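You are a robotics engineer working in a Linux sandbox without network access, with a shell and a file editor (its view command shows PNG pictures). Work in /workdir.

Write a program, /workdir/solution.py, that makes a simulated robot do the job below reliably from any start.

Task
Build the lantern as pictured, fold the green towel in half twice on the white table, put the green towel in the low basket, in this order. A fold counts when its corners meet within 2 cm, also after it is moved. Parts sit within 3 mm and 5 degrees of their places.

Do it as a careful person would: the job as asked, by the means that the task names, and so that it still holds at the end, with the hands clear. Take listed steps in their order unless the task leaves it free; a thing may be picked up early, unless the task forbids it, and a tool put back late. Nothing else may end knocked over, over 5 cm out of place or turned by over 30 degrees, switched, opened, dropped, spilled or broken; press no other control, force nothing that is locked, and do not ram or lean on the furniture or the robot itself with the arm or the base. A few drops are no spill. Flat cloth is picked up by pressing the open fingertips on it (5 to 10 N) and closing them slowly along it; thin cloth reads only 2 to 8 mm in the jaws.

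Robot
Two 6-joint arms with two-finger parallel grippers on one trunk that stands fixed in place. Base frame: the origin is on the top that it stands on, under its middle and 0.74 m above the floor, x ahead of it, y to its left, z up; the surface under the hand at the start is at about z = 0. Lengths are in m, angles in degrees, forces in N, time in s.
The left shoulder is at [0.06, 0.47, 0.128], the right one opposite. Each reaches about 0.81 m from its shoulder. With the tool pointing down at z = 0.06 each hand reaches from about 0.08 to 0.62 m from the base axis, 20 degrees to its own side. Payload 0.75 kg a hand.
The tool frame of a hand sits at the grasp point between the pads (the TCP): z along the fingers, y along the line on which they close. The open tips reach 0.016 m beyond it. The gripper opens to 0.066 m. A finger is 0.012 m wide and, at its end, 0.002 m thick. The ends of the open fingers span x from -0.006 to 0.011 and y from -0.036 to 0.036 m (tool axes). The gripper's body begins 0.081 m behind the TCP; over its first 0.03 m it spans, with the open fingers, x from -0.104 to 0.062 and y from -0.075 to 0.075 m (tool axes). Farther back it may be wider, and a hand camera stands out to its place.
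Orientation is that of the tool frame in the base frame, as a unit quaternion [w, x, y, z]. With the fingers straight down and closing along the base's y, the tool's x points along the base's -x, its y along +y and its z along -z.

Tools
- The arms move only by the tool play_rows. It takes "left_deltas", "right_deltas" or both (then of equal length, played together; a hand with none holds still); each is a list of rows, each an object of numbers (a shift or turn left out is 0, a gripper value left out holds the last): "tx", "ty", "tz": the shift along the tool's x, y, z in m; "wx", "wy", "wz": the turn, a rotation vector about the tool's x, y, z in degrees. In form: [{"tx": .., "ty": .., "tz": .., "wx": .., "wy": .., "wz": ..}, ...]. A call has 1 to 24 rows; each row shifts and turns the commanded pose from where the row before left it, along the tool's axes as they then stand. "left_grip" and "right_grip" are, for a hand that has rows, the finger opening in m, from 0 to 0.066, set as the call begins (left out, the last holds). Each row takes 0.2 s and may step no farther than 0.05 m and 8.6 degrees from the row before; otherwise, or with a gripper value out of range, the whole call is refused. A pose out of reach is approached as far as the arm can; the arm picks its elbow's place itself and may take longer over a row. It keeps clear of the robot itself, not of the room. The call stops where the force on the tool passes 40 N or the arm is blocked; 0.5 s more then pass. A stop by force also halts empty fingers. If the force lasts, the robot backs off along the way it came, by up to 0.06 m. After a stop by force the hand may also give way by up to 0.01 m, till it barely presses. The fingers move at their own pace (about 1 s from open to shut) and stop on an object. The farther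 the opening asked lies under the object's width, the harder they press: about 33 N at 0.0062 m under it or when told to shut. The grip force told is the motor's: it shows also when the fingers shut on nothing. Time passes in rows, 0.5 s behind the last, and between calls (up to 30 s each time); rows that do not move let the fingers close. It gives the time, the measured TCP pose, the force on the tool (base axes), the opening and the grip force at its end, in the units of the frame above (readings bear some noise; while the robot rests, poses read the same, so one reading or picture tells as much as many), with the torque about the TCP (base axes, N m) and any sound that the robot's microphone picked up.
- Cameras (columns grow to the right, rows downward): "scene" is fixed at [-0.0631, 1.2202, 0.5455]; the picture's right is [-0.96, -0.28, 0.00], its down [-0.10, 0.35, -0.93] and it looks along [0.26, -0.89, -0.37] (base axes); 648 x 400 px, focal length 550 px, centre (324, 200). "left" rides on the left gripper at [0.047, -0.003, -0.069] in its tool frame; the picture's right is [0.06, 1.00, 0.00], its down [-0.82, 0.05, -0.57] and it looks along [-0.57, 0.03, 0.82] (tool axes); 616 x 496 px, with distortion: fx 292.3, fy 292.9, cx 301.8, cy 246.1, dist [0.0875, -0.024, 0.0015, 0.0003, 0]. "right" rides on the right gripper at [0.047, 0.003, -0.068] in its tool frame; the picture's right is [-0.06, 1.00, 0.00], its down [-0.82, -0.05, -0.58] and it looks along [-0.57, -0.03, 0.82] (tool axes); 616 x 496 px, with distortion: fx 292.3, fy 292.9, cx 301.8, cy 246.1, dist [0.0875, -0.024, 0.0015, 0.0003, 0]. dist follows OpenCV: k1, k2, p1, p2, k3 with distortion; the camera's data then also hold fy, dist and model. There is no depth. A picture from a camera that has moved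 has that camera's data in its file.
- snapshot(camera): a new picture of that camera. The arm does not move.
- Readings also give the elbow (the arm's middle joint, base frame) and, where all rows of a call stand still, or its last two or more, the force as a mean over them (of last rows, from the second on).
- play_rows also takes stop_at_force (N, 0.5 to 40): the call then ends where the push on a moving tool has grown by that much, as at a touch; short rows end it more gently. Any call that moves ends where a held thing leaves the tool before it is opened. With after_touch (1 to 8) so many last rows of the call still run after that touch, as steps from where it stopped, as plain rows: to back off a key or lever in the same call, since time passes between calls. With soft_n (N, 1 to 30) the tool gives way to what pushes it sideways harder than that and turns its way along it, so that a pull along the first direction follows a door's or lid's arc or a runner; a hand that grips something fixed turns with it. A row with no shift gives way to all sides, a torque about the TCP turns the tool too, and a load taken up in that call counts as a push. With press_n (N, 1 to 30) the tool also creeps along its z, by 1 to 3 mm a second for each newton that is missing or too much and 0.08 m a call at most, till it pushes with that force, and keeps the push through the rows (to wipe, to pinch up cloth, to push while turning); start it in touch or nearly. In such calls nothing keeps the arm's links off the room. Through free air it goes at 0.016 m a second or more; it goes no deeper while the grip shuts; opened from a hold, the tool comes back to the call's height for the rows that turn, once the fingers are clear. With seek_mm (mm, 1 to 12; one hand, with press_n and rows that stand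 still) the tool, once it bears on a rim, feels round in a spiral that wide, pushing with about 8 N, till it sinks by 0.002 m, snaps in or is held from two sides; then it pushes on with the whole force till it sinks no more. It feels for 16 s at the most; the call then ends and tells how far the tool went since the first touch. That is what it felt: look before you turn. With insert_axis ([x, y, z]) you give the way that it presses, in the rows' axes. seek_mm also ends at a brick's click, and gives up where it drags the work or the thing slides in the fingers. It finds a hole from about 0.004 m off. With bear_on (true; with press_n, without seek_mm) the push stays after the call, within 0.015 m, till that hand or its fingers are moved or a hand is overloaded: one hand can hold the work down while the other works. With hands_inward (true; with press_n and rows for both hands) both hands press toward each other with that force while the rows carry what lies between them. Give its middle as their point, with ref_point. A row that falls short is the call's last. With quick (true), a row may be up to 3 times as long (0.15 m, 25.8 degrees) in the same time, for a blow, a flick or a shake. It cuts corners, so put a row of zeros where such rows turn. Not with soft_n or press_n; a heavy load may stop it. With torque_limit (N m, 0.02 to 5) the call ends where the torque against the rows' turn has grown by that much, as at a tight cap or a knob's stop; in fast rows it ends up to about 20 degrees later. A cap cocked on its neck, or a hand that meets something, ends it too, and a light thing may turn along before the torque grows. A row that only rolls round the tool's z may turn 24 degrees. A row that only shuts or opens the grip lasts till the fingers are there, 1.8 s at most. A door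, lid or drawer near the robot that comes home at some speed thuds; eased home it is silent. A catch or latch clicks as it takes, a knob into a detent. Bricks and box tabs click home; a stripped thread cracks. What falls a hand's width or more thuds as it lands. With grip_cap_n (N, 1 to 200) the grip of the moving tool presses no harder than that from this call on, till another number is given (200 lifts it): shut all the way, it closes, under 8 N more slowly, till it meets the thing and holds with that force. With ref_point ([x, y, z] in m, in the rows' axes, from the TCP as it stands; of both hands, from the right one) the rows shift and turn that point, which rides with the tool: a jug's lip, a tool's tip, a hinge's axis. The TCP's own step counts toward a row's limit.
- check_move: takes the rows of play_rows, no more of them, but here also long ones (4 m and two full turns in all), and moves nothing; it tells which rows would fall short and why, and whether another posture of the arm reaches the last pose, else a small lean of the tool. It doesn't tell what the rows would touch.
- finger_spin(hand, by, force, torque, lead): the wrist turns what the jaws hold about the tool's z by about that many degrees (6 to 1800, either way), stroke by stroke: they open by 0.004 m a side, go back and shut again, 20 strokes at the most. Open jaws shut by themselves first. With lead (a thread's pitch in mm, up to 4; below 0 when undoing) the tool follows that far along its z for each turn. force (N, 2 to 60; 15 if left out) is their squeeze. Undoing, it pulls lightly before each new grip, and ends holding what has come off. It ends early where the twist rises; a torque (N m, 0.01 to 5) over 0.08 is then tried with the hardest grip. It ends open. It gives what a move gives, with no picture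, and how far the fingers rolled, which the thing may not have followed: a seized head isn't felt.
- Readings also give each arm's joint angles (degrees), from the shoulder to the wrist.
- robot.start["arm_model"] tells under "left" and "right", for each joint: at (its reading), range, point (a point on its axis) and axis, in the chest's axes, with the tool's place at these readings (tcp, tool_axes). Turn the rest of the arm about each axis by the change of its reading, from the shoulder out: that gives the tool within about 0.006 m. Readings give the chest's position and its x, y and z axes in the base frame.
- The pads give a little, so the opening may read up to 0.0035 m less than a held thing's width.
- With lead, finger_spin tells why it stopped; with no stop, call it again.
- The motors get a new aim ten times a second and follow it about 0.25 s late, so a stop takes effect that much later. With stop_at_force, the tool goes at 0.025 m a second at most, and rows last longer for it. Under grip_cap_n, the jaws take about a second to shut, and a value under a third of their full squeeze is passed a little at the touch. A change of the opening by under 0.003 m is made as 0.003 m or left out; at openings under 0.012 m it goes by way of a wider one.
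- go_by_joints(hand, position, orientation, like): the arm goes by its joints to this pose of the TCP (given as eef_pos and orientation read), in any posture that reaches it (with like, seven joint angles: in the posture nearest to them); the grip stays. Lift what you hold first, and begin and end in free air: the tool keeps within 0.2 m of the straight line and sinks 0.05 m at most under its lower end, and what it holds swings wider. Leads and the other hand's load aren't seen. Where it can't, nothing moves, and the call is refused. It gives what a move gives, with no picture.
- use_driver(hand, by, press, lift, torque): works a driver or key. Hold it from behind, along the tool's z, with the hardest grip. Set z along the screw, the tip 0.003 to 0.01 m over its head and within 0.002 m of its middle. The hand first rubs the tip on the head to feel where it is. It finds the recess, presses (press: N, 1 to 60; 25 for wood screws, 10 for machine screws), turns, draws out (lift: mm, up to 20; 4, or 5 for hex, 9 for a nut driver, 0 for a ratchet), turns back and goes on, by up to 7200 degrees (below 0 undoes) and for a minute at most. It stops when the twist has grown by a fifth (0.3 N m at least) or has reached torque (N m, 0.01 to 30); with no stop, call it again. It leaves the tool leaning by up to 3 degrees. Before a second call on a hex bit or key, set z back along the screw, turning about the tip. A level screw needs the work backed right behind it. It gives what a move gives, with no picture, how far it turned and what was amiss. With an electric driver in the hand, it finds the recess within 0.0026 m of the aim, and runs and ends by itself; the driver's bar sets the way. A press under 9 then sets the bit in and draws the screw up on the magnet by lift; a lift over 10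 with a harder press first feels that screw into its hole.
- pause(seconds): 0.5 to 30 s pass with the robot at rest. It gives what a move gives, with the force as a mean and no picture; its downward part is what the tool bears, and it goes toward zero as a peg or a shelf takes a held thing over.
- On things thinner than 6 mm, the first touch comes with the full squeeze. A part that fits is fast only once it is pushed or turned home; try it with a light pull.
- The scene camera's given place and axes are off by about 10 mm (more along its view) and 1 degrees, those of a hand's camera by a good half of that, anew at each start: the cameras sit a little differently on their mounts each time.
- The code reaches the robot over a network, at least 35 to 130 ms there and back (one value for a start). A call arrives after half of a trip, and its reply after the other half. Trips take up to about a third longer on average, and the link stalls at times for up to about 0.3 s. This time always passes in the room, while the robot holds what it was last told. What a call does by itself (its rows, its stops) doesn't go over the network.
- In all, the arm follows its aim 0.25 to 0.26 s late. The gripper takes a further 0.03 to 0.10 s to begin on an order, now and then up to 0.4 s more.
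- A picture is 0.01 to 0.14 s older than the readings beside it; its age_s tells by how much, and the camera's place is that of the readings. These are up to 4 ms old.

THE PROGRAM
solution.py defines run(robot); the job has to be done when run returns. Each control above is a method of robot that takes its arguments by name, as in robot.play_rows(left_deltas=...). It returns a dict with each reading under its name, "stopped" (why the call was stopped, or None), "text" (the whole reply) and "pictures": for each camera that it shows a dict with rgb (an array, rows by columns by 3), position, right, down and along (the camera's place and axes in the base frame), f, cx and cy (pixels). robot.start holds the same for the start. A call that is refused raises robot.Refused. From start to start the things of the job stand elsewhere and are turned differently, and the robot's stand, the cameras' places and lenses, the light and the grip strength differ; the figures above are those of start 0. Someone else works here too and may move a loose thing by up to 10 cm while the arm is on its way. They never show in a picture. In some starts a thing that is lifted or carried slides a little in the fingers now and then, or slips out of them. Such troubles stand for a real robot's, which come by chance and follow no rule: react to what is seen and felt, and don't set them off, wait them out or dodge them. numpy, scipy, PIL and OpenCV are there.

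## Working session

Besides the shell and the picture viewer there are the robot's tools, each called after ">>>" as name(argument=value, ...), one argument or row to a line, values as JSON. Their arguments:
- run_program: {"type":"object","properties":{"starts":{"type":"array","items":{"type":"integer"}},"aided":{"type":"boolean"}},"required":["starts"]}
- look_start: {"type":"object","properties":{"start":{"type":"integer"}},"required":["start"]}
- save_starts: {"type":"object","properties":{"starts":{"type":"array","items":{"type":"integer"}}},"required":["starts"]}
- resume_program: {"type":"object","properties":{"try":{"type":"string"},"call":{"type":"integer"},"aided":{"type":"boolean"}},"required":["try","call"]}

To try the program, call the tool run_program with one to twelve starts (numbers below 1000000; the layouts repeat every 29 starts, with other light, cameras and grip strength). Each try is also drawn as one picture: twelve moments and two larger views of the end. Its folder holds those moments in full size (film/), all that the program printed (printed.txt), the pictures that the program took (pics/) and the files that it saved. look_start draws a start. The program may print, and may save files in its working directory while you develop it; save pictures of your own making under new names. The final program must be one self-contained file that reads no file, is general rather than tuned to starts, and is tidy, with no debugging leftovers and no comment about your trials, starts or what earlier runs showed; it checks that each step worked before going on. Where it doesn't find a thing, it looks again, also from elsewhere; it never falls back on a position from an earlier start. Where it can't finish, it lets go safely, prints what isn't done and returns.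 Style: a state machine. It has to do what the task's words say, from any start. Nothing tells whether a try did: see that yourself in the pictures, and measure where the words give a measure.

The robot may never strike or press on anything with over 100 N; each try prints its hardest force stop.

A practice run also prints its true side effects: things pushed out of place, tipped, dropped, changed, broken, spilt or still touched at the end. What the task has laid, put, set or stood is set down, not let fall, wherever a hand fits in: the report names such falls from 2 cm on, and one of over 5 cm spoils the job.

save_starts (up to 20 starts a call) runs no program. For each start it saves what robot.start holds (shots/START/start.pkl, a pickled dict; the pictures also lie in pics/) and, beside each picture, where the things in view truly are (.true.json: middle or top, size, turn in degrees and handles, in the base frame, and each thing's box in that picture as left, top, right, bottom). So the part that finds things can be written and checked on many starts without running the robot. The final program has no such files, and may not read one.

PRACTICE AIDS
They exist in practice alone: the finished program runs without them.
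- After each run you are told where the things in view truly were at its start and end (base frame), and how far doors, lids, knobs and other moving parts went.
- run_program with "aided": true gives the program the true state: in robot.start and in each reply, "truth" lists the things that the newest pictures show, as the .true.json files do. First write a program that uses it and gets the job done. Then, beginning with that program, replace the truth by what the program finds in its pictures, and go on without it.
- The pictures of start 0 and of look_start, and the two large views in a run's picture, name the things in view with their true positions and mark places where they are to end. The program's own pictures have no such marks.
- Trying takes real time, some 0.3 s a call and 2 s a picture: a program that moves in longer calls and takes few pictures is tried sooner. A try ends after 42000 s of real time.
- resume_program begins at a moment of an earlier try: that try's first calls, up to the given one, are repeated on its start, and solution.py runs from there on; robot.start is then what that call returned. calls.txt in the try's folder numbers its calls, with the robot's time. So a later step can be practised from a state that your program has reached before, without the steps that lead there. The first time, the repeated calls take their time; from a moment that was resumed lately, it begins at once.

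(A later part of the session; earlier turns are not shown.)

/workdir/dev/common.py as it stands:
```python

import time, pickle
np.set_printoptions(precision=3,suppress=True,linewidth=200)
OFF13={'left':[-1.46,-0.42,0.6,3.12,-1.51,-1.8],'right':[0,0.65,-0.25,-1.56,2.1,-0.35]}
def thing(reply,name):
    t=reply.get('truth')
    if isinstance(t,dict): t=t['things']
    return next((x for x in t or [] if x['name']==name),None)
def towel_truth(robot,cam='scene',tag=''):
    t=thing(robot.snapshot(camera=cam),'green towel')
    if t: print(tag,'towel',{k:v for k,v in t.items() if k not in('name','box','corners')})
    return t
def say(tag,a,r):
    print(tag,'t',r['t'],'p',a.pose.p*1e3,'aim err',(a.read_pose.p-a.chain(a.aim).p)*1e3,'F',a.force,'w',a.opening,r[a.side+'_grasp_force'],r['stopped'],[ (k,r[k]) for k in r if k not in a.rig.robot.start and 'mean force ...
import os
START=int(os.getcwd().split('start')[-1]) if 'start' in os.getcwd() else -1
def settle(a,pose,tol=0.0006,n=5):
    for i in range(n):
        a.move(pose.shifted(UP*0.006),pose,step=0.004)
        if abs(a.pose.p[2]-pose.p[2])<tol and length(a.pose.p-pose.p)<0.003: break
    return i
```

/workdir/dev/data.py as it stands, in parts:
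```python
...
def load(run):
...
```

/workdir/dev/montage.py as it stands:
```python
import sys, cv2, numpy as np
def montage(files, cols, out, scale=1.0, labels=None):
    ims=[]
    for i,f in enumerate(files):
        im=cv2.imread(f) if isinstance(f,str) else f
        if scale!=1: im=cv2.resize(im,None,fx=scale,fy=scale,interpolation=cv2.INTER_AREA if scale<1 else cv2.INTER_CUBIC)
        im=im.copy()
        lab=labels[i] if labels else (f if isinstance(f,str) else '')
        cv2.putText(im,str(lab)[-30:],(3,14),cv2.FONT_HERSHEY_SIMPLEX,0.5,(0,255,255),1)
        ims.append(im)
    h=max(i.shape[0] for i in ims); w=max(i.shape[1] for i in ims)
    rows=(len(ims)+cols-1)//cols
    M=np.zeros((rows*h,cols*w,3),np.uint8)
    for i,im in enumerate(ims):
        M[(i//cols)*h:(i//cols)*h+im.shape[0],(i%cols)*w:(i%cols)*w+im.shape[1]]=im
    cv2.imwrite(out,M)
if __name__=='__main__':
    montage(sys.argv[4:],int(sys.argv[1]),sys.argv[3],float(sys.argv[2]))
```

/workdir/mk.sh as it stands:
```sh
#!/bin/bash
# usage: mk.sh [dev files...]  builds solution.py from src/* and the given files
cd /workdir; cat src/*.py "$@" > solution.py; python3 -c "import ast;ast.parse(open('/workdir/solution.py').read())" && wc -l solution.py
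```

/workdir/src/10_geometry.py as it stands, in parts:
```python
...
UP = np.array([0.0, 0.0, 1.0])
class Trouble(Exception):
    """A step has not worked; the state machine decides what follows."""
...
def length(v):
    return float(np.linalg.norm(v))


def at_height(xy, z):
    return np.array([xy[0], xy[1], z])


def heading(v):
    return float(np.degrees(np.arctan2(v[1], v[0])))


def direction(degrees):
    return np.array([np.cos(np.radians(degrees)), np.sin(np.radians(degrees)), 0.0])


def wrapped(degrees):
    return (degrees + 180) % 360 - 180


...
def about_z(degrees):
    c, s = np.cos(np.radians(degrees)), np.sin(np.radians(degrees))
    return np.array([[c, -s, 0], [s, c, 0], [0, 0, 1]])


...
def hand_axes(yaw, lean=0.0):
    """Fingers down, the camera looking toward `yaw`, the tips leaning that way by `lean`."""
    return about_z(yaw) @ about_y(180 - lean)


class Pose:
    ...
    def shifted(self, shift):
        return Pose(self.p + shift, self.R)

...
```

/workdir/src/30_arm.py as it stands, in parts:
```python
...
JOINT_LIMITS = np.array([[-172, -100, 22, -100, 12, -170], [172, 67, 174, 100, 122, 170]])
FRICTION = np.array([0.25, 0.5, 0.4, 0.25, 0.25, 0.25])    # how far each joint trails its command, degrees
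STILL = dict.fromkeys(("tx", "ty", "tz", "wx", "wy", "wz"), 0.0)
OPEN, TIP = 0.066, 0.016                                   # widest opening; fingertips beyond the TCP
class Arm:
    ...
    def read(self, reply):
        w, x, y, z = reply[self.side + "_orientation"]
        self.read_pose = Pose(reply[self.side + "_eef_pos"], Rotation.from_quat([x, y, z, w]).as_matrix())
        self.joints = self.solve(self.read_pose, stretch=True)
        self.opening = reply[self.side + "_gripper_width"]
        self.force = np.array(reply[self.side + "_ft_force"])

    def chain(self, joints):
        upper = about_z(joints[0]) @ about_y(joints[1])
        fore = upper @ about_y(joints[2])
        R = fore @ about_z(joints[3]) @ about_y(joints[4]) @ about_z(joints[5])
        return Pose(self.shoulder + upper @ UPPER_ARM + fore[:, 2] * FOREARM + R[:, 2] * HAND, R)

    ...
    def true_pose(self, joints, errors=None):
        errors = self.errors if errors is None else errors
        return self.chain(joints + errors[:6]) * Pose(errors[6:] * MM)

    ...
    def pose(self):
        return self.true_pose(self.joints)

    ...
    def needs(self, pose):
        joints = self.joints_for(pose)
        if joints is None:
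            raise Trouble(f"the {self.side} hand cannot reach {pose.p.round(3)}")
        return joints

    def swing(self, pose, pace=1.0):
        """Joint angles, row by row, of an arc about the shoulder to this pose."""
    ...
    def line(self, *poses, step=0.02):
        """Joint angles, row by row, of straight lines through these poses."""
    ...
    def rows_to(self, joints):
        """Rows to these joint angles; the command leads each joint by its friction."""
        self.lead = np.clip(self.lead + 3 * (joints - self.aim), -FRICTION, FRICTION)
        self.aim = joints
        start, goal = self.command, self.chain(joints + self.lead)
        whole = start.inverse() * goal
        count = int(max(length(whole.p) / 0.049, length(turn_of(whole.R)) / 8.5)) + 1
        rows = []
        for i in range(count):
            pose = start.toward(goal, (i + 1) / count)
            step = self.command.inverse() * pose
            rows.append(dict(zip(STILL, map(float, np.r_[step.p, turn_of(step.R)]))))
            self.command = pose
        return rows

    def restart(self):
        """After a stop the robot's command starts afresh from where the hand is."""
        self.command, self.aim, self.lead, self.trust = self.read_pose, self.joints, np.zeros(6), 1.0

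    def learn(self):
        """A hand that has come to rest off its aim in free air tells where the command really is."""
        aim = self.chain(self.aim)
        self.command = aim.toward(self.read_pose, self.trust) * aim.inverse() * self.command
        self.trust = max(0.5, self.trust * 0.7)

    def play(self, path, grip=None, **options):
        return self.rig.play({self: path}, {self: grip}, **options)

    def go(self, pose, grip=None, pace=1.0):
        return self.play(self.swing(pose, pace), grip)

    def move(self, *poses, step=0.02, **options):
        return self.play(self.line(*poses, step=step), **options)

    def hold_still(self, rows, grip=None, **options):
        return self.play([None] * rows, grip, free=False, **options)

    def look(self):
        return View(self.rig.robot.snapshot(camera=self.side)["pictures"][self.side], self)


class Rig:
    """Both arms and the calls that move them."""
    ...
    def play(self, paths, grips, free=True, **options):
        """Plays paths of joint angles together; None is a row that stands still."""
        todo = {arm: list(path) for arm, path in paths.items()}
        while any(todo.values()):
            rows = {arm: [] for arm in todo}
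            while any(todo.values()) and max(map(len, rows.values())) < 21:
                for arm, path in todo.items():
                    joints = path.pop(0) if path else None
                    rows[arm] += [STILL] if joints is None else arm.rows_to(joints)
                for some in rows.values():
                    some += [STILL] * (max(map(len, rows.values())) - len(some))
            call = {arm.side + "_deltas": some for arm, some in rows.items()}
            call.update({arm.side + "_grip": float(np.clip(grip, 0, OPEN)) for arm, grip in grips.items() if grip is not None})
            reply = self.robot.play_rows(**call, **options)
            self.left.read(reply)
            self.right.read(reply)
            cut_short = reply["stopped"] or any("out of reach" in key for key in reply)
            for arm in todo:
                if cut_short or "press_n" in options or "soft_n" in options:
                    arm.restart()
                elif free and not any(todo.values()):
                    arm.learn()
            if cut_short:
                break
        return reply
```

>>> run_program(
  starts=[13,42,71],
  aided=true,
)

```text
start 13: the program ran to its end; ended at 64 s after 47 calls; force stops 0; side effects: none; picture: runs/010_start13/film.png
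truly, at the start (base frame, m): lantern foot middle [0.314, 0.181, 0.015], turned -98.0 degrees; lantern cup middle [0.3, 0.396, 0.007], turned 127.0 degrees; lantern tealight middle [0.38, 0.299, 0.009], turned 3.0 degrees; lantern glass middle [0.47, 0.228, 0.035], turned -88.0 degrees; lantern band middle [0.474, 0.323, 0.008], turned -30.0 degrees; lantern crown middle [0.202, 0.253, 0.013], turned -41.0 degrees; green towel middle [0.387, -0.113, 0.004], its own corners [[0.254, -0.347, 0.003], [0.395, -0.222, 0.008], [0.505, 0.129, 0.003], [0.418, -0.054, 0.008]], 81% lying open; white table top [0.35, -0.1, 0.0], turned -90.0 degrees; low basket top [0.399, -0.453, 0.004], turned -90.0 degrees; leaflet middle [0.648, -0.105, 0.133], turned -93.0 degrees; low basket middle [0.399, -0.453, 0.034], turned -90.0 degrees; laundry powder box middle [0.7, 0.25, 0.118], turned -90.0 degrees
truly, at the end (base frame, m): lantern foot middle [0.314, 0.181, 0.015], turned -98.0 degrees; lantern cup middle [0.3, 0.396, 0.007], turned 127.0 degrees; lantern tealight middle [0.38, 0.299, 0.009], turned 3.0 degrees; lantern glass middle [0.47, 0.228, 0.035], turned -88.0 degrees; lantern band middle [0.474, 0.323, 0.008], turned -30.0 degrees; lantern crown middle [0.202, 0.253, 0.013], turned -41.0 degrees; green towel middle [0.362, -0.094, 0.004], its own corners [[0.25, -0.34, 0.003], [0.385, -0.21, 0.008], [0.474, 0.147, 0.004], [0.19, 0.104, 0.014]], 93% lying open; white table top [0.35, -0.1, 0.0], turned -90.0 degrees; low basket top [0.399, -0.453, 0.004], turned -90.0 degrees; parts bin middle [0.65, 0.46, 0.063], turned -90.0 degrees; laundry powder box middle [0.7, 0.25, 0.118], turned -90.0 degrees; leaflet middle [0.648, -0.105, 0.133], turned -93.0 degrees
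 towel {'centre': [0.387, -0.113, 0.004], 'top_z': 0.018, 'own_corners': [[0.254, -0.347, 0.003], [0.395, -0.222, 0.008], [0.505, 0.129, 0.003], [0.418, -0.054, 0.008]], 'lies_open': 0.81}
z 10.0 3 at [-0.509  0.107 10.223] w 0.0 21.7 [2.4 3.4 0.4]
z 9.0 4 at [-0.159 -1.022  5.866] w 0.0 24.6 [-1.  -0.5  1.2]
z 8.0 3 at [-0.25  -0.304  7.318] w 0.0 23.8 [3.8 3.7 0.8]
z 7.0 4 at [-1.053  0.187  5.117] w 0.0032 30.8 [-2.3 -1.1  0. ]
 towel {'centre': [0.388, -0.113, 0.005], 'top_z': 0.021, 'own_corners': [[0.254, -0.347, 0.003], [0.395, -0.222, 0.008], [0.505, 0.129, 0.003], [0.419, -0.051, 0.01]], 'lies_open': 0.81}
 towel {'centre': [0.387, -0.113, 0.005], 'top_z': 0.047, 'own_corners': [[0.254, -0.347, 0.003], [0.395, -0.222, 0.008], [0.505, 0.129, 0.003], [0.399, -0.04, 0.047]], 'lies_open': 0.81}
w 0.0034
 towel {'centre': [0.362, -0.094, 0.004], 'top_z': 0.018, 'own_corners': [[0.25, -0.34, 0.003], [0.385, -0.21, 0.008], [0.474, 0.147, 0.004], [0.19, 0.104, 0.014]], 'lies_open': 0.93}

start 42: the program ran to its end; ended at 102 s after 63 calls; force stops 0; side effects: none; picture: runs/010_start42/film.png
truly, at the start (base frame, m): lantern foot middle [0.314, 0.181, 0.015], turned -98.0 degrees; lantern cup middle [0.3, 0.396, 0.007], turned 127.0 degrees; lantern tealight middle [0.38, 0.299, 0.009], turned 3.0 degrees; lantern glass middle [0.47, 0.228, 0.035], turned -88.0 degrees; lantern band middle [0.474, 0.323, 0.008], turned -30.0 degrees; lantern crown middle [0.202, 0.253, 0.013], turned -41.0 degrees; green towel middle [0.387, -0.113, 0.004], its own corners [[0.254, -0.347, 0.003], [0.395, -0.222, 0.008], [0.505, 0.129, 0.003], [0.418, -0.054, 0.008]], 81% lying open; white table top [0.35, -0.1, 0.0], turned -90.0 degrees; low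 basket top [0.399, -0.453, 0.004], turned -90.0 degrees; leaflet middle [0.648, -0.105, 0.133], turned -93.0 degrees; low basket middle [0.399, -0.453, 0.034], turned -90.0 degrees; laundry powder box middle [0.7, 0.25, 0.118], turned -90.0 degrees
truly, at the end (base frame, m): lantern foot middle [0.314, 0.181, 0.015], turned -98.0 degrees; lantern cup middle [0.3, 0.396, 0.007], turned 127.0 degrees; lantern tealight middle [0.38, 0.299, 0.009], turned 3.0 degrees; lantern glass middle [0.47, 0.228, 0.035], turned -88.0 degrees; lantern band middle [0.474, 0.323, 0.008], turned -30.0 degrees; lantern crown middle [0.202, 0.253, 0.013], turned -41.0 degrees; green towel middle [0.387, -0.114, 0.004], its own corners [[0.254, -0.347, 0.003], [0.394, -0.219, 0.008], [0.505, 0.12, 0.003], [0.418, -0.058, 0.009]], 79% lying open; white table top [0.35, -0.1, 0.0], turned -90.0 degrees; low basket top [0.399, -0.453, 0.004], turned -90.0 degrees; parts bin middle [0.65, 0.46, 0.063], turned -90.0 degrees; laundry powder box middle [0.7, 0.25, 0.118], turned -90.0 degrees; leaflet middle [0.648, -0.105, 0.133], turned -93.0 degrees
 towel {'centre': [0.387, -0.113, 0.004], 'top_z': 0.018, 'own_corners': [[0.254, -0.347, 0.003], [0.395, -0.222, 0.008], [0.505, 0.129, 0.003], [0.418, -0.054, 0.008]], 'lies_open': 0.81}
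z 10.0 0 at [-0.54   2.076  8.896] w 0.0 26.0 [1.5 1.8 2.4]
z 9.0 4 at [ 0.621 -0.922  8.445] w 0.0 26.1 [ 1.2  1.5 -0.3]
z 8.0 0 at [-0.172 -0.122  7.826] w 0.0 25.0 [-0.1 -2.1  0.1]
z 7.0 1 at [-0.556 -0.019  6.425] w 0.0 24.1 [0.4 0.6 0.6]
z 6.0 3 at [-0.285  0.568  4.808] w 0.0 20.8 [-0.2  0.2  2.1]
z 5.0 2 at [ 1.176 -0.433  4.902] w 0.0 25.2 [-0.3  0.   2.6]
z 4.0 1 at [ 0.381 -1.433  3.635] w 0.0007 0.9 [1.3 0.7 2.8]
z 3.0 0 at [-0.006 -0.731  3.32 ] w 0.0 19.1 [-0.6 -1.4  3.3]
z 2.0 4 at [-0.104  0.168  2.997] w 0.0014 2.6 [0.3 0.2 7.9]
 towel {'centre': [0.388, -0.114, 0.005], 'top_z': 0.02, 'own_corners': [[0.254, -0.347, 0.003], [0.394, -0.219, 0.008], [0.504, 0.116, 0.003], [0.414, -0.057, 0.015]], 'lies_open': 0.78}
 towel {'centre': [0.387, -0.114, 0.004], 'top_z': 0.018, 'own_corners': [[0.254, -0.347, 0.003], [0.394, -0.219, 0.008], [0.505, 0.12, 0.003], [0.418, -0.058, 0.009]], 'lies_open': 0.79}
w 0.0003
 towel {'centre': [0.387, -0.114, 0.004], 'top_z': 0.018, 'own_corners': [[0.254, -0.347, 0.003], [0.394, -0.219, 0.008], [0.505, 0.12, 0.003], [0.418, -0.058, 0.009]], 'lies_open': 0.79}

start 71: the program ran to its end; ended at 63 s after 46 calls; force stops 0; side effects: none; picture: runs/010_start71/film.png
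truly, at the start (base frame, m): lantern foot middle [0.314, 0.181, 0.015], turned -98.0 degrees; lantern cup middle [0.3, 0.396, 0.007], turned 127.0 degrees; lantern tealight middle [0.38, 0.299, 0.009], turned 3.0 degrees; lantern glass middle [0.47, 0.228, 0.035], turned -88.0 degrees; lantern band middle [0.474, 0.323, 0.008], turned -30.0 degrees; lantern crown middle [0.202, 0.253, 0.013], turned -41.0 degrees; green towel middle [0.387, -0.113, 0.004], its own corners [[0.254, -0.347, 0.003], [0.395, -0.222, 0.008], [0.505, 0.129, 0.003], [0.418, -0.054, 0.008]], 81% lying open; white table top [0.35, -0.1, 0.0], turned -90.0 degrees; low basket top [0.399, -0.453, 0.004], turned -90.0 degrees; leaflet middle [0.648, -0.105, 0.133], turned -93.0 degrees; laundry powder box middle [0.7, 0.25, 0.118], turned -90.0 degrees; parts bin middle [0.65, 0.46, 0.063], turned -90.0 degrees; low basket middle [0.399, -0.453, 0.034], turned -90.0 degrees
truly, at the end (base frame, m): lantern foot middle [0.314, 0.181, 0.015], turned -98.0 degrees; lantern cup middle [0.3, 0.396, 0.007], turned 127.0 degrees; lantern tealight middle [0.38, 0.299, 0.009], turned 3.0 degrees; lantern glass middle [0.47, 0.228, 0.035], turned -88.0 degrees; lantern band middle [0.474, 0.323, 0.008], turned -30.0 degrees; lantern crown middle [0.202, 0.253, 0.013], turned -41.0 degrees; green towel middle [0.328, -0.055, 0.004], its own corners [[0.22, -0.302, 0.003], [0.352, -0.17, 0.008], [0.436, 0.184, 0.006], [0.154, 0.147, 0.01]], 92% lying open; white table top [0.35, -0.1, 0.0], turned -90.0 degrees; low basket top [0.399, -0.453, 0.004], turned -90.0 degrees; parts bin middle [0.65, 0.46, 0.063], turned -90.0 degrees; laundry powder box middle [0.7, 0.25, 0.118], turned -90.0 degrees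; leaflet middle [0.648, -0.105, 0.133], turned -93.0 degrees
 towel {'centre': [0.387, -0.113, 0.004], 'top_z': 0.018, 'own_corners': [[0.254, -0.347, 0.003], [0.395, -0.222, 0.008], [0.505, 0.129, 0.003], [0.418, -0.054, 0.008]], 'lies_open': 0.81}
z 10.0 0 at [-0.042 -0.853  8.404] w 0.0 25.2 [-1.  -1.3  1.7]
z 9.0 0 at [ 1.365 -0.454  8.09 ] w 0.0 25.0 [-0.5  0.   1.2]
z 8.0 3 at [-0.42   0.538  5.892] w 0.0 24.7 [3.9 5.  1.2]
z 7.0 3 at [-0.827 -1.47   6.167] w 0.0 24.4 [-2.8 -2.6  0. ]
z 6.0 4 at [-1.441 -1.298  3.106] w 0.0042 19.4 [-5.  -6.2  0.4]
 towel {'centre': [0.388, -0.114, 0.005], 'top_z': 0.026, 'own_corners': [[0.254, -0.347, 0.003], [0.395, -0.222, 0.008], [0.505, 0.129, 0.003], [0.419, -0.053, 0.007]], 'lies_open': 0.8}
 towel {'centre': [0.386, -0.112, 0.006], 'top_z': 0.054, 'own_corners': [[0.254, -0.347, 0.003], [0.395, -0.222, 0.008], [0.505, 0.128, 0.003], [0.398, -0.039, 0.042]], 'lies_open': 0.81}
w 0.0042
 towel {'centre': [0.328, -0.055, 0.004], 'top_z': 0.031, 'own_corners': [[0.22, -0.302, 0.003], [0.352, -0.17, 0.008], [0.436, 0.184, 0.006], [0.154, 0.147, 0.01]], 'lies_open': 0.92}
```

```bash
cd /workdir; cat > dev/show.py <<'E'
import sys,glob,cv2; sys.path.insert(0,'/workdir/dev')
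from montage import montage
# show.py cols scale glob...
fs=[f for g in sys.argv[3:] for f in sorted(glob.glob(g)) if '/000_' not in f]
montage([cv2.imread(f) if 'scene' in f or 'pics' not in f else cv2.rotate(cv2.imread(f),cv2.ROTATE_180) for f in fs],int(sys.argv[1]),'/workdir/out/m.png',float(sys.argv[2]),[f.split('/')[1][-7:]+' '+f.split('/')[-1][:-4] for f in fs])
E
python3 dev/show.py 4 0.65 'runs/010_*/pics/*_right.png'
```

```text
(no output)
```

View /workdir/out/m.png

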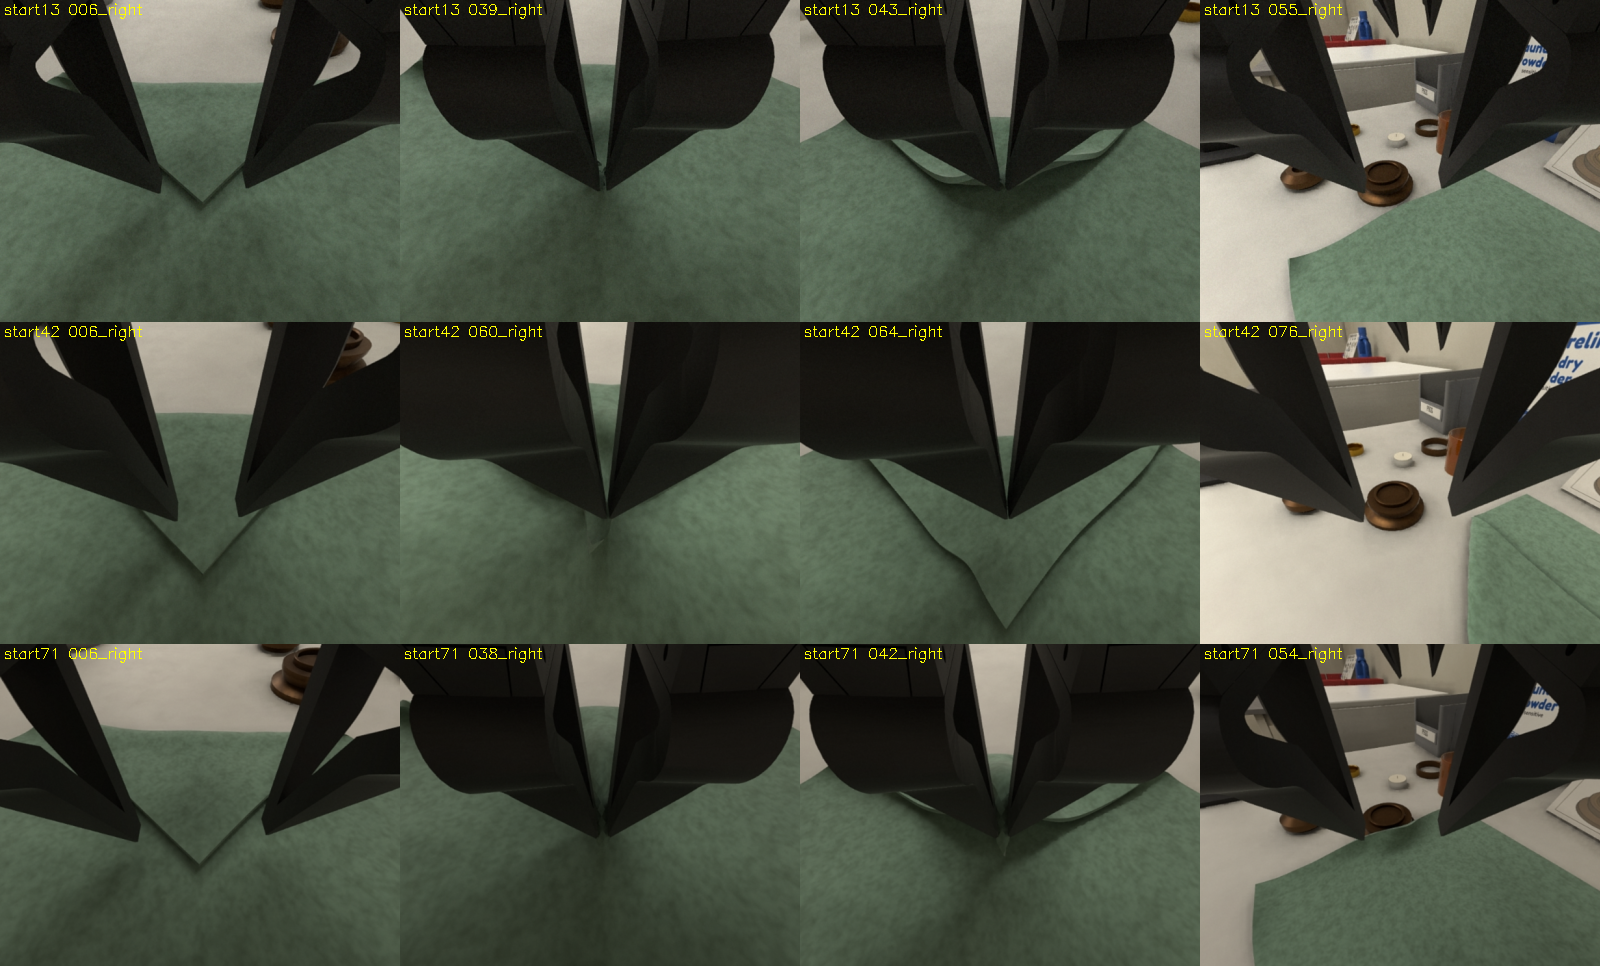

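```bash
cd /workdir; cat > dev/exp_fric.py <<'E'

def run(robot):
    rig=Rig(robot); a=rig.left; log=[]
    FRICTION[:]=0
    rig.right.play(rig.right.swing(Pose([0.3,-0.45,0.25],hand_axes(0))),free=False)
    def do(tag,path):
        a.play(path,free=False); log.append((tag,a.aim.copy(),a.joints.copy(),a.force.copy()))
    for r in (0.22,0.38,0.55):
        T=Pose(a.shoulder*[1,1,0]+direction(-50)*r+UP*0.15,hand_axes(-50)); q=a.needs(T)
        do((r,'go'),a.swing(T))
        s=np.array([1,1,1,1,1,1.])
        for amp,n in ((3,1),(3,3),(3,8),(1.6,3)):
            for sg in (1,-1):
                for rep in range(2):
                    do((r,'ramp',amp,n,sg),[q-sg*s*amp]*3+[q-sg*s*amp*(1-(i+1)/n) for i in range(n)])
        do((r,'start'),[q-s*3]*3+[q-s*2,q-s,q])
        for i in range(8): do((r,'step'),[q+s*0.06*(i+1)])
        for i in range(10): do((r,'back'),[q+s*(0.48-0.2*(i+1))])
    pickle.dump(log,open('log.pkl','wb'))
E
./mk.sh dev/common.py dev/exp_fric.py
```

```text
474 solution.py
```

>>> run_program(
  starts=[5,20],
  aided=true,
)

```text
start 5: the program ran to its end; ended at 166 s after 109 calls; force stops 0; side effects: none; picture: runs/011_start5/film.png
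truly, at the start (base frame, m): lantern foot middle [0.223, 0.239, 0.015], turned 168.0 degrees; lantern cup middle [0.195, 0.448, 0.007], turned 112.0 degrees; lantern tealight middle [0.483, 0.372, 0.009], turned -81.0 degrees; lantern glass middle [0.462, 0.284, 0.035], turned 114.0 degrees; lantern band middle [0.557, 0.319, 0.008], turned -179.0 degrees; lantern crown middle [0.346, 0.543, 0.013], turned 6.0 degrees; green towel middle [0.371, -0.012, 0.004], its own corners [[0.238, -0.246, 0.003], [0.378, -0.121, 0.008], [0.489, 0.23, 0.003], [0.402, 0.047, 0.008]], 81% lying open; white table top [0.35, 0.0, 0.0], turned -90.0 degrees; low basket top [0.384, -0.358, 0.004], turned -89.0 degrees; leaflet middle [0.64, -0.022, 0.133], turned -95.0 degrees; low basket middle [0.384, -0.358, 0.034], turned -89.0 degrees; laundry powder box middle [0.7, 0.35, 0.118], turned -90.0 degrees; lid middle [0.7, -0.35, 0.249], turned -90.0 degrees
truly, at the end (base frame, m): lantern foot middle [0.223, 0.239, 0.015], turned 168.0 degrees; lantern cup middle [0.195, 0.448, 0.007], turned 112.0 degrees; lantern tealight middle [0.483, 0.372, 0.009], turned -81.0 degrees; lantern glass middle [0.462, 0.284, 0.035], turned 114.0 degrees; lantern band middle [0.557, 0.319, 0.008], turned -179.0 degrees; lantern crown middle [0.346, 0.543, 0.013], turned 6.0 degrees; green towel middle [0.371, -0.012, 0.004], its own corners [[0.238, -0.246, 0.003], [0.378, -0.121, 0.008], [0.489, 0.23, 0.003], [0.402, 0.047, 0.008]], 81% lying open; white table top [0.35, 0.0, 0.0], turned -90.0 degrees; low basket top [0.384, -0.358, 0.004], turned -89.0 degrees; leaflet middle [0.64, -0.022, 0.133], turned -95.0 degrees; parts bin middle [0.395, -0.56, 0.063], turned -90.0 degrees;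 low basket middle [0.384, -0.358, 0.034], turned -89.0 degrees; lid middle [0.7, -0.35, 0.249], turned -90.0 degrees; parts bin middle [0.65, -0.56, 0.063], turned -90.0 degrees; fabric softener middle [0.7, -0.35, 0.132], turned -90.0 degrees; laundry powder box middle [0.7, 0.35, 0.118], turned -90.0 degrees

start 20: the program ran to its end; ended at 162 s after 109 calls; force stops 0; side effects: none; picture: runs/011_start20/film.png
truly, at the start (base frame, m): lantern foot middle [0.299, 0.405, 0.015], turned 133.0 degrees; lantern cup middle [0.338, 0.16, 0.007], turned 165.0 degrees; lantern tealight middle [0.367, 0.3, 0.009], turned 78.0 degrees; lantern glass middle [0.567, 0.192, 0.035], turned 173.0 degrees; lantern band middle [0.456, 0.354, 0.008], turned 94.0 degrees; lantern crown middle [0.441, 0.171, 0.013], turned -93.0 degrees; green towel middle [0.384, -0.1, 0.004], its own corners [[0.233, -0.323, 0.003], [0.384, -0.21, 0.008], [0.521, 0.131, 0.003], [0.42, -0.044, 0.008]], 82% lying open; white table top [0.35, -0.1, 0.0], turned -90.0 degrees; low basket top [0.397, -0.458, 0.004], turned -91.0 degrees; leaflet middle [0.645, -0.099, 0.133], turned -88.0 degrees; laundry powder box middle [0.7, 0.25, 0.118], turned -90.0 degrees
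truly, at the end (base frame, m): lantern foot middle [0.299, 0.405, 0.015], turned 133.0 degrees; lantern cup middle [0.338, 0.16, 0.007], turned 165.0 degrees; lantern tealight middle [0.367, 0.3, 0.009], turned 78.0 degrees; lantern glass middle [0.567, 0.192, 0.035], turned 173.0 degrees; lantern band middle [0.456, 0.354, 0.008], turned 94.0 degrees; lantern crown middle [0.441, 0.171, 0.013], turned -93.0 degrees; green towel middle [0.384, -0.1, 0.004], its own corners [[0.233, -0.323, 0.003], [0.384, -0.21, 0.008], [0.521, 0.131, 0.003], [0.42, -0.044, 0.008]], 82% lying open; white table top [0.35, -0.1, 0.0], turned -90.0 degrees; low basket top [0.397, -0.458, 0.004], turned -91.0 degrees; low basket middle [0.397, -0.458, 0.034], turned -91.0 degrees; leaflet middle [0.645, -0.099, 0.133], turned -88.0 degrees; parts bin middle [0.395, -0.66, 0.063], turned -90.0 degrees; laundry powder box middle [0.7, 0.25, 0.118], turned -90.0 degrees; lid middle [0.7, -0.45, 0.249], turned -90.0 degrees; fabric softener middle [0.7, -0.45, 0.132], turned -90.0 degrees
```

```bash
cd /workdir; python3 - <<'E'
import pickle,numpy as np
A=pickle.load(open('runs/011_start5/log.pkl','rb'));B=pickle.load(open('runs/011_start20/log.pkl','rb'))
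for a,b in zip(A,B):
    if a[0][0]==0.38 and a[0][1] in('step','back'): continue
    print(*a[0],'|',' '.join('%.2f'%v for v in (a[2]-a[1])[[0,1,2,4]]),'|',' '.join('%.2f'%v for v in (b[2]-b[1])[[0,1,2,4]]))
E
```

```text
0.22 go | 0.22 0.59 -0.59 0.35 | 0.17 0.18 -0.45 -0.14
0.22 ramp 3 1 1 | -0.20 -0.75 -0.21 -0.47 | -0.08 -0.53 -0.61 -0.08
0.22 ramp 3 1 1 | -0.32 -0.57 -0.35 -0.31 | 0.22 -0.74 -0.59 -0.20
0.22 ramp 3 1 -1 | 0.19 0.36 0.62 0.18 | -0.08 -0.44 0.81 0.29
0.22 ramp 3 1 -1 | 0.34 0.44 0.63 0.31 | -0.45 0.40 0.51 0.26
0.22 ramp 3 3 1 | -0.48 -0.43 -0.44 -0.16 | -0.24 -0.68 -0.48 -0.17
0.22 ramp 3 3 1 | -0.28 -0.67 -0.16 -0.41 | -0.74 -0.26 -0.28 -0.78
0.22 ramp 3 3 -1 | 0.17 0.38 0.50 0.30 | 0.23 0.24 0.69 -0.17
0.22 ramp 3 3 -1 | 0.13 0.30 0.57 0.35 | 0.54 -0.02 0.69 0.19
0.22 ramp 3 8 1 | -0.15 -0.46 -0.23 -0.43 | -0.34 -0.64 -0.29 -0.45
0.22 ramp 3 8 1 | -0.13 -0.64 -0.26 -0.33 | 0.13 -0.62 -0.29 -0.57
0.22 ramp 3 8 -1 | -0.03 0.35 0.45 0.16 | 0.50 0.16 0.56 -0.10
0.22 ramp 3 8 -1 | 0.11 0.27 0.63 0.16 | 0.45 0.16 0.64 -0.02
0.22 ramp 1.6 3 1 | -0.08 -0.46 -0.38 -0.24 | -0.13 -0.31 -0.52 -0.50
0.22 ramp 1.6 3 1 | 0.07 -0.34 -0.45 -0.13 | -0.09 -0.50 -0.40 -0.54
0.22 ramp 1.6 3 -1 | 0.14 0.32 0.54 0.16 | 0.30 0.39 0.70 -0.37
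0.22 ramp 1.6 3 -1 | -0.03 0.24 0.66 0.17 | 0.26 0.59 0.60 -0.23
0.22 start | -0.16 -0.48 -0.32 -0.48 | 0.53 -0.54 -0.41 -0.47
0.22 step | 0.08 -0.34 -0.26 -0.25 | 0.49 -0.44 -0.24 -0.47
0.22 step | 0.06 -0.36 -0.29 -0.27 | 0.49 -0.42 -0.26 -0.54
0.22 step | -0.09 -0.21 -0.26 -0.29 | 0.41 -0.51 -0.28 -0.61
0.22 step | -0.08 -0.25 -0.31 -0.27 | 0.33 -0.31 -0.36 -0.35
0.22 step | -0.15 -0.28 -0.16 -0.32 | 0.27 -0.26 -0.43 -0.36
0.22 step | -0.11 -0.40 -0.15 -0.39 | -0.09 -0.35 -0.42 -0.37
0.22 step | -0.07 -0.43 -0.25 -0.33 | -0.17 -0.41 -0.25 -0.41
0.22 step | -0.12 -0.30 -0.28 -0.10 | -0.24 -0.47 -0.17 -0.35
0.22 back | 0.07 -0.01 -0.10 0.18 | -0.06 -0.28 0.06 -0.17
0.22 back | 0.24 0.23 0.04 0.35 | 0.06 -0.07 0.25 0.04
0.22 back | 0.17 0.30 0.36 0.21 | 0.16 -0.07 0.48 -0.31
0.22 back | 0.08 0.47 0.32 0.32 | 0.07 0.08 0.60 -0.13
0.22 back | 0.08 0.34 0.42 0.24 | 0.18 0.24 0.44 0.02
0.22 back | -0.18 0.24 0.39 0.10 | 0.18 0.36 0.63 0.01
0.22 back | 0.05 0.30 0.36 0.26 | 0.11 0.24 0.51 0.12
0.22 back | 0.21 0.20 0.50 0.11 | 0.17 0.38 0.36 0.12
0.22 back | 0.28 0.38 0.32 0.30 | 0.20 0.26 0.45 0.03
0.22 back | 0.23 0.48 0.30 0.30 | 0.03 0.21 0.48 -0.08
0.38 go | -0.12 -0.38 0.40 0.14 | -0.18 -0.05 0.49 -0.60
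0.38 ramp 3 1 1 | -0.04 -0.13 -0.84 0.10 | -0.52 -0.18 -0.31 -0.79
0.38 ramp 3 1 1 | -0.14 -0.12 -0.88 0.18 | 0.01 -0.81 -0.00 -0.52
0.38 ramp 3 1 -1 | 0.01 1.33 -0.07 0.73 | -0.06 0.83 0.45 0.36
0.38 ramp 3 1 -1 | 0.00 1.16 0.17 0.61 | -0.19 0.91 0.38 0.35
0.38 ramp 3 3 1 | -0.35 -0.43 -0.39 -0.30 | -0.35 -0.02 -1.16 0.01
0.38 ramp 3 3 1 | -0.25 -0.38 -0.56 -0.09 | 0.15 -0.28 -0.97 0.20
0.38 ramp 3 3 -1 | 0.00 0.90 0.33 0.45 | 0.34 0.82 0.28 0.48
0.38 ramp 3 3 -1 | 0.14 1.06 0.30 0.32 | -0.01 1.34 -0.25 0.59
0.38 ramp 3 8 1 | -0.27 -0.29 -0.30 -0.12 | -0.15 -0.17 -0.44 -0.21
0.38 ramp 3 8 1 | -0.27 -0.15 -0.43 -0.14 | -0.17 -0.25 -0.28 -0.34
0.38 ramp 3 8 -1 | 0.27 1.08 0.43 0.18 | 0.00 1.26 0.05 0.17
0.38 ramp 3 8 -1 | 0.11 0.94 0.51 -0.13 | 0.15 1.05 0.14 0.13
0.38 ramp 1.6 3 1 | -0.17 -0.31 -0.30 0.05 | -0.09 0.04 -0.81 -0.35
0.38 ramp 1.6 3 1 | -0.10 -0.32 -0.30 -0.25 | -0.06 -0.11 -0.79 -0.06
0.38 ramp 1.6 3 -1 | 0.04 0.93 0.64 0.00 | 0.33 1.15 -0.01 0.28
0.38 ramp 1.6 3 -1 | 0.21 0.93 0.64 0.01 | 0.53 1.39 -0.22 0.26
0.38 start | -0.10 -0.44 -0.25 -0.39 | -0.21 -0.40 -0.30 -0.43
0.55 go | 0.02 0.08 -0.11 0.19 | -0.16 -0.23 0.06 0.02
0.55 ramp 3 1 1 | 0.27 -0.14 -0.46 0.04 | 0.11 -1.83 2.84 -2.08
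0.55 ramp 3 1 1 | 0.08 -0.40 -0.09 -0.28 | -0.11 -0.16 -0.66 -0.40
0.55 ramp 3 1 -1 | -0.15 2.14 -0.47 0.67 | 0.26 2.59 -1.77 1.13
0.55 ramp 3 1 -1 | 0.04 2.24 -1.37 0.87 | 0.11 1.77 -0.35 0.74
0.55 ramp 3 3 1 | 0.05 0.56 -1.53 0.56 | 0.09 0.45 -2.30 0.93
0.55 ramp 3 3 1 | 0.02 0.33 -1.56 0.52 | 0.18 0.66 -2.23 0.92
0.55 ramp 3 3 -1 | 0.03 2.39 -1.42 1.23 | 0.10 0.94 1.00 -0.05
0.55 ramp 3 3 -1 | 0.07 2.05 -0.36 0.76 | 0.04 3.06 -2.70 2.00
0.55 ramp 3 8 1 | 0.02 0.42 -0.83 0.36 | -0.04 0.21 -1.39 0.20
0.55 ramp 3 8 1 | -0.13 0.14 -1.07 0.21 | -0.17 0.17 -1.25 0.11
0.55 ramp 3 8 -1 | 0.09 1.92 -0.22 0.43 | 0.06 2.13 -0.79 0.55
0.55 ramp 3 8 -1 | 0.08 2.43 -1.01 1.13 | 0.17 2.79 -1.99 1.44
0.55 ramp 1.6 3 1 | -0.08 0.70 -0.28 -0.06 | 0.02 0.87 -1.28 0.10
0.55 ramp 1.6 3 1 | -0.08 -0.04 -0.09 -0.49 | 0.20 0.32 -1.22 0.49
0.55 ramp 1.6 3 -1 | 0.12 1.48 -0.91 0.86 | 0.03 2.76 -2.02 1.42
0.55 ramp 1.6 3 -1 | 0.04 1.33 0.09 0.06 | 0.03 2.48 -2.06 1.31
0.55 start | 0.01 -0.15 -0.45 -0.16 | -0.03 0.27 -1.12 -0.12
0.55 step | -0.05 -0.09 -0.15 -0.30 | -0.07 0.77 -1.47 0.52
0.55 step | -0.11 -0.03 -0.01 -0.17 | -0.09 0.86 -1.69 0.58
0.55 step | -0.16 0.28 -0.58 0.17 | -0.18 1.31 -2.53 1.34
0.55 step | -0.14 0.29 -0.51 0.35 | -0.16 1.17 -2.42 1.19
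0.55 step | -0.21 0.19 -0.50 0.16 | -0.18 0.89 -1.73 0.59
0.55 step | -0.24 0.44 -0.67 0.15 | -0.10 1.12 -2.19 1.10
0.55 step | -0.20 0.31 -0.03 -0.32 | -0.09 0.97 -2.05 0.82
0.55 step | -0.22 0.22 -0.02 -0.34 | 0.05 0.69 -1.04 0.13
0.55 back | -0.04 0.55 -0.71 0.48 | 0.24 0.86 -0.70 0.27
0.55 back | 0.18 0.80 -0.61 0.38 | 0.26 1.46 -1.44 0.85
0.55 back | 0.21 0.92 -1.30 0.73 | 0.30 1.29 -0.83 0.40
0.55 back | 0.24 1.39 -1.58 0.90 | 0.32 1.76 -2.09 1.18
0.55 back | 0.31 1.38 -0.88 0.70 | 0.27 1.79 -1.53 0.75
0.55 back | 0.24 1.54 -0.98 0.58 | 0.16 2.09 -1.82 1.08
0.55 back | 0.09 1.76 -0.76 0.64 | 0.35 2.48 -2.04 1.21
0.55 back | 0.28 1.99 -1.31 1.00 | 0.18 2.59 -1.96 1.15
0.55 back | 0.01 2.04 -0.93 0.65 | 0.15 2.33 -1.51 0.78
0.55 back | 0.18 1.76 -0.65 0.33 | 0.24 2.61 -2.13 1.27
```

```bash
cd /workdir; cat > dev/lib.py <<'E'
"""Loads src/* as a module-like namespace for offline work."""
import glob,pickle,sys,numpy as np
for _f in sorted(glob.glob('/workdir/src/*.py')):
    exec(compile(open(_f).read(),_f,'exec'),globals())
np.set_printoptions(precision=2,suppress=True,linewidth=200)
class FakeRobot:
    def __init__(s,n): s.start=pickle.load(open(f'/workdir/shots/{n%29}/start.pkl','rb'))
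E
python3 - <<'E'
import sys; sys.path.insert(0,'dev')
from lib import *
rig=Rig(FakeRobot(13)); a=rig.left
for run in ('006_start13','006_start42','006_start71'):
    L=pickle.load(open(f'runs/{run}/log.pkl','rb')); D=[];E=[]
    for k,r in L:
        if k in('snap','cmd'): continue
        a.read(r); j=np.array(r['left_joint angles'])[[0,1,3,4,5,6]]
        D.append(a.joints-j); E.append((a.chain(j).p-a.read_pose.p)*1e3)
    print(run,len(D),np.mean(D,0),np.std(D,0),np.std(E,0))
rig=Rig(FakeRobot(13)); a=rig.left
for run in ('011_start5','011_start20'):
    A=pickle.load(open(f'runs/{run}/log.pkl','rb'))
    for r in (0.22,0.38,0.55):
        for tag in ('step','back'):
            print(run,r,tag,' '.join('%.1f,%.1f,%.1f'%tuple((a.chain(x[2]).p-a.chain(x[1]).p)@about_z(-50)*1e3) for x in A if x[0][:2]==(r,tag)))
E
```

```text
006_start13 114 [-52.72  -0.03  -0.    -2.85  -0.01   6.91] [47.59  0.05  0.05 14.29  0.05 65.32] [  0.18 202.76   0.2 ]
006_start42 114 [-51.94  -0.03  -0.02  -3.24   0.01   7.73] [48.71  0.04  0.05 14.35  0.06 65.65] [  0.18 207.06   0.26]
006_start71 113 [-51.81  -0.02  -0.02  -2.83  -0.01   6.8 ] [47.91  0.05  0.05 14.43  0.05 64.58] [  0.21 202.01   0.22]
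011_start5 0.22 step 2.0,-0.1,2.6 2.2,-0.6,2.9 2.2,0.3,2.1 2.4,-0.0,2.5 1.8,-0.5,1.8 2.0,-0.5,2.3 2.2,-0.8,2.9 1.6,-1.1,2.5
011_start5 0.22 back -0.1,0.5,0.6 -1.3,1.5,-1.1 -2.3,1.1,-3.0 -2.5,0.7,-3.5 -2.7,0.8,-3.5 -2.1,0.6,-3.0 -2.4,1.1,-3.1 -2.5,1.9,-3.5 -2.2,1.8,-3.3 -2.1,1.4,-3.6
011_start5 0.38 step 2.0,-1.2,3.5 1.8,-1.1,3.2 1.8,-0.4,3.1 1.7,0.2,3.5 1.8,-0.5,3.7 1.4,0.0,3.5 1.0,-0.2,2.5 1.4,-0.2,3.1
011_start5 0.38 back -0.6,1.7,0.2 -1.1,2.6,-2.2 -1.9,2.3,-3.9 -1.6,2.0,-4.7 -2.0,1.5,-6.9 -2.7,1.5,-8.6 -2.4,1.9,-8.3 -1.8,1.8,-9.2 -2.1,2.7,-8.8 -1.9,2.9,-9.4
011_start5 0.55 step 1.4,0.4,1.7 0.6,-0.4,0.4 1.0,-1.1,0.3 0.2,-0.5,-0.2 0.8,-1.2,0.7 1.4,-1.6,-0.8 1.3,-1.8,-2.8 1.3,-1.5,-2.1
011_start5 0.55 back 0.3,0.8,-1.6 0.5,2.8,-4.5 1.1,3.3,-2.2 1.4,3.4,-5.2 0.4,4.0,-8.8 1.2,2.9,-9.9 0.6,2.3,-13.2 0.9,3.7,-12.5 1.2,1.7,-15.1 1.6,3.0,-13.8
011_start20 0.22 step 2.6,1.0,2.9 3.0,0.7,3.0 3.3,0.2,3.4 2.9,0.1,3.0 3.3,-0.1,3.1 3.2,-0.1,3.5 2.5,-0.6,2.8 1.9,-1.0,2.6
011_start20 0.22 back 0.2,0.3,0.8 -1.3,0.5,-1.0 -1.3,1.0,-2.2 -2.4,1.1,-3.4 -2.0,0.8,-3.2 -2.8,1.1,-4.7 -2.7,1.0,-3.6 -1.9,1.2,-3.5 -2.0,1.4,-3.5 -1.8,1.0,-3.4
011_start20 0.38 step 2.7,-2.7,4.4 1.1,-1.5,2.2 1.2,-1.2,2.8 1.3,-1.4,3.0 1.4,-0.6,3.1 1.4,-0.6,3.5 0.7,-0.3,2.7 1.0,-0.2,3.5
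011_start20 0.38 back -0.6,1.7,1.1 -2.3,2.0,-1.4 -2.2,1.7,-3.1 -1.3,1.5,-2.8 -1.2,0.8,-5.2 -0.6,1.0,-6.2 -0.6,2.2,-7.4 -0.3,2.0,-7.9 -1.1,3.1,-8.5 -0.8,1.9,-8.0
011_start20 0.55 step 2.2,-0.8,0.2 2.6,-1.4,0.5 2.2,-1.2,0.4 2.5,-1.2,1.2 2.7,-1.6,0.3 2.2,-0.5,0.5 2.7,-0.4,1.2 2.5,0.4,-1.3
011_start20 0.55 back 1.1,3.3,-4.6 1.2,3.9,-6.6 1.2,4.3,-8.2 1.9,4.4,-6.2 2.0,4.0,-9.3 1.8,2.7,-10.9 2.1,4.0,-13.5 2.2,2.4,-15.0 2.3,2.8,-14.9 2.3,3.0,-14.4
```

```bash
cd /workdir; python3 - <<'E'
s=open('src/30_arm.py').read()
s=s.replace("""FRICTION = np.array([0.25, 0.5, 0.4, 0.25, 0.25, 0.25])    # how far each joint trails its command, degrees
""","""FRICTION = np.array([0.17, 0.17, 0.4, 0.2, 0.22, 0.15])    # how far each joint trails its command, degrees
SHOULDER_FRICTION, SHOULDER_SAG = 1.1, 2.45                # more of it, and sag, for each metre of reach
""")
s=s.replace('''        self.lead = np.clip(self.lead + 3 * (joints - self.aim), -FRICTION, FRICTION)
        self.aim = joints
        start, goal = self.command, self.chain(joints + self.lead)
''','''        reach = length((self.chain(joints).p - self.shoulder)[:2])
        friction = FRICTION + np.eye(6)[1] * SHOULDER_FRICTION * reach
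        self.lead = np.clip(self.lead + 8 * (joints - self.aim), -friction, friction)
        self.aim = joints
        start, goal = self.command, self.chain(joints + self.lead - np.eye(6)[1] * SHOULDER_SAG * (reach - 0.24))
''')
s=s.replace('''    def learn(self):''','''    def follow_press(self):
        """A call with a set push moves the command along the fingers, to somewhat beyond the touch."""
        along = self.read_pose.R[:, 2]
        self.command = self.command.shifted(along * ((self.read_pose.p - self.chain(self.aim).p) @ along + 0.01))
        self.aim, self.trust = self.joints, 1.0

    def learn(self):''')
s=s.replace('''                if cut_short or "press_n" in options or "soft_n" in options:
                    arm.restart()
''','''                if cut_short:
                    arm.restart()
                elif "press_n" in options:
                    arm.follow_press()
''')
open('src/30_arm.py','w').write(s)
E
cat > dev/exp_cloth3.py <<'E'

def tips(point,z,yaw,lean=0.0):
    R=hand_axes(yaw,lean); return Pose(at_height(point,z)-R[:,2]*TIP,R)
def tipz(a): return (a.pose.p+a.pose.R[:,2]*TIP)[2]
def straddle(a,corner,out,yaw,lean,upper,inset=0.015):
    p=corner-direction(out)*inset
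    a.go(tips(p,0.09,yaw,lean),grip=0.05)
    a.move(tips(p,0.025,yaw,lean),step=0.015)
    a.move(tips(p,-0.004,yaw,lean),step=0.003,free=False); z0=tipz(a); f=a.force[2]
    for rise in ((0.002,0.0005,-0.002) if upper else (-0.003,-0.006)):
        a.move(tips(p,z0+rise,yaw,lean),step=0.001,free=False); z1=tipz(a)
        a.hold_still(6,grip=0)
        print(a.side,'touch %.1f F %.1f, shut at %.1f, w %.1f'%(z0*1e3,f,z1*1e3,a.opening*1e3))
        if a.opening>0.002: return p
        a.play(a.line(tips(p,z0+0.012,yaw,lean))+[None]*3,grip=0.05)
    raise Trouble('no grip')
def arc(p,q,height,yaws,leans,z1=0.012,n=14):
    out=[]
    for s in np.linspace(0,1,n+1)[1:]:
        u=(1-np.cos(np.pi*s))/2
        out.append(tips(p+(q-p)*u,height*np.sin(np.pi*s)+0.004+(z1-0.004)*s,yaws[0]+(yaws[1]-yaws[0])*u,leans[0]+(leans[1]-leans[0])*u))
    return out
def release(*arms):
    rig=arms[0].rig
    rig.play({a:[None]*4 for a in arms},{a:0.045 for a in arms},free=False)
    rig.play({a:a.line(a.true_pose(a.aim).shifted(UP*0.07),step=0.015) for a in arms},{})
def corners(robot,tag=''):
    return np.array(towel_truth(robot,tag=tag)['own_corners'])
def run(robot):
    rig=Rig(robot); L,R=rig.left,rig.right
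    for a in (L,R): a.errors[:6]=OFF13[a.side]
    c=corners(robot)
    d=heading(c[2]-c[0])+np.degrees(np.arctan2(.3,.45)); u,v=direction(d),direction(d-90)
    flat={1:c[0]+v*0.3,3:c[0]+u*0.45}
    R.go(Pose([0.3,-0.35,0.2],hand_axes(30)))
    m=heading(flat[3]-c[3]); p=straddle(L,c[3],m+180,wrapped(m+180),20,True)
    L.move(*arc(p,flat[3]-direction(m)*0.025,0.10,[wrapped(m+180)]*2,[20,35]),step=0.03); release(L)
    L.go(Pose([0.3,0.3,0.2],hand_axes(-60))); c=corners(robot,'c3')
    d=heading(c[3]-c[0]); flat[1]=c[0]+direction(d-90)*0.3
    m=heading(flat[1]-c[1]); p=straddle(R,c[1],m+180,wrapped(m+180),0,True)
    R.move(*arc(p,flat[1]-direction(m)*0.028,0.06,[wrapped(m+180)]*2,[0,0]),step=0.03); release(R)
    R.go(Pose([0.35,-0.3,0.25],hand_axes(60))); c=corners(robot,'c1'); R.look(); L.look()
E
./mk.sh dev/common.py dev/exp_cloth3.py
```

```text
508 solution.py
```

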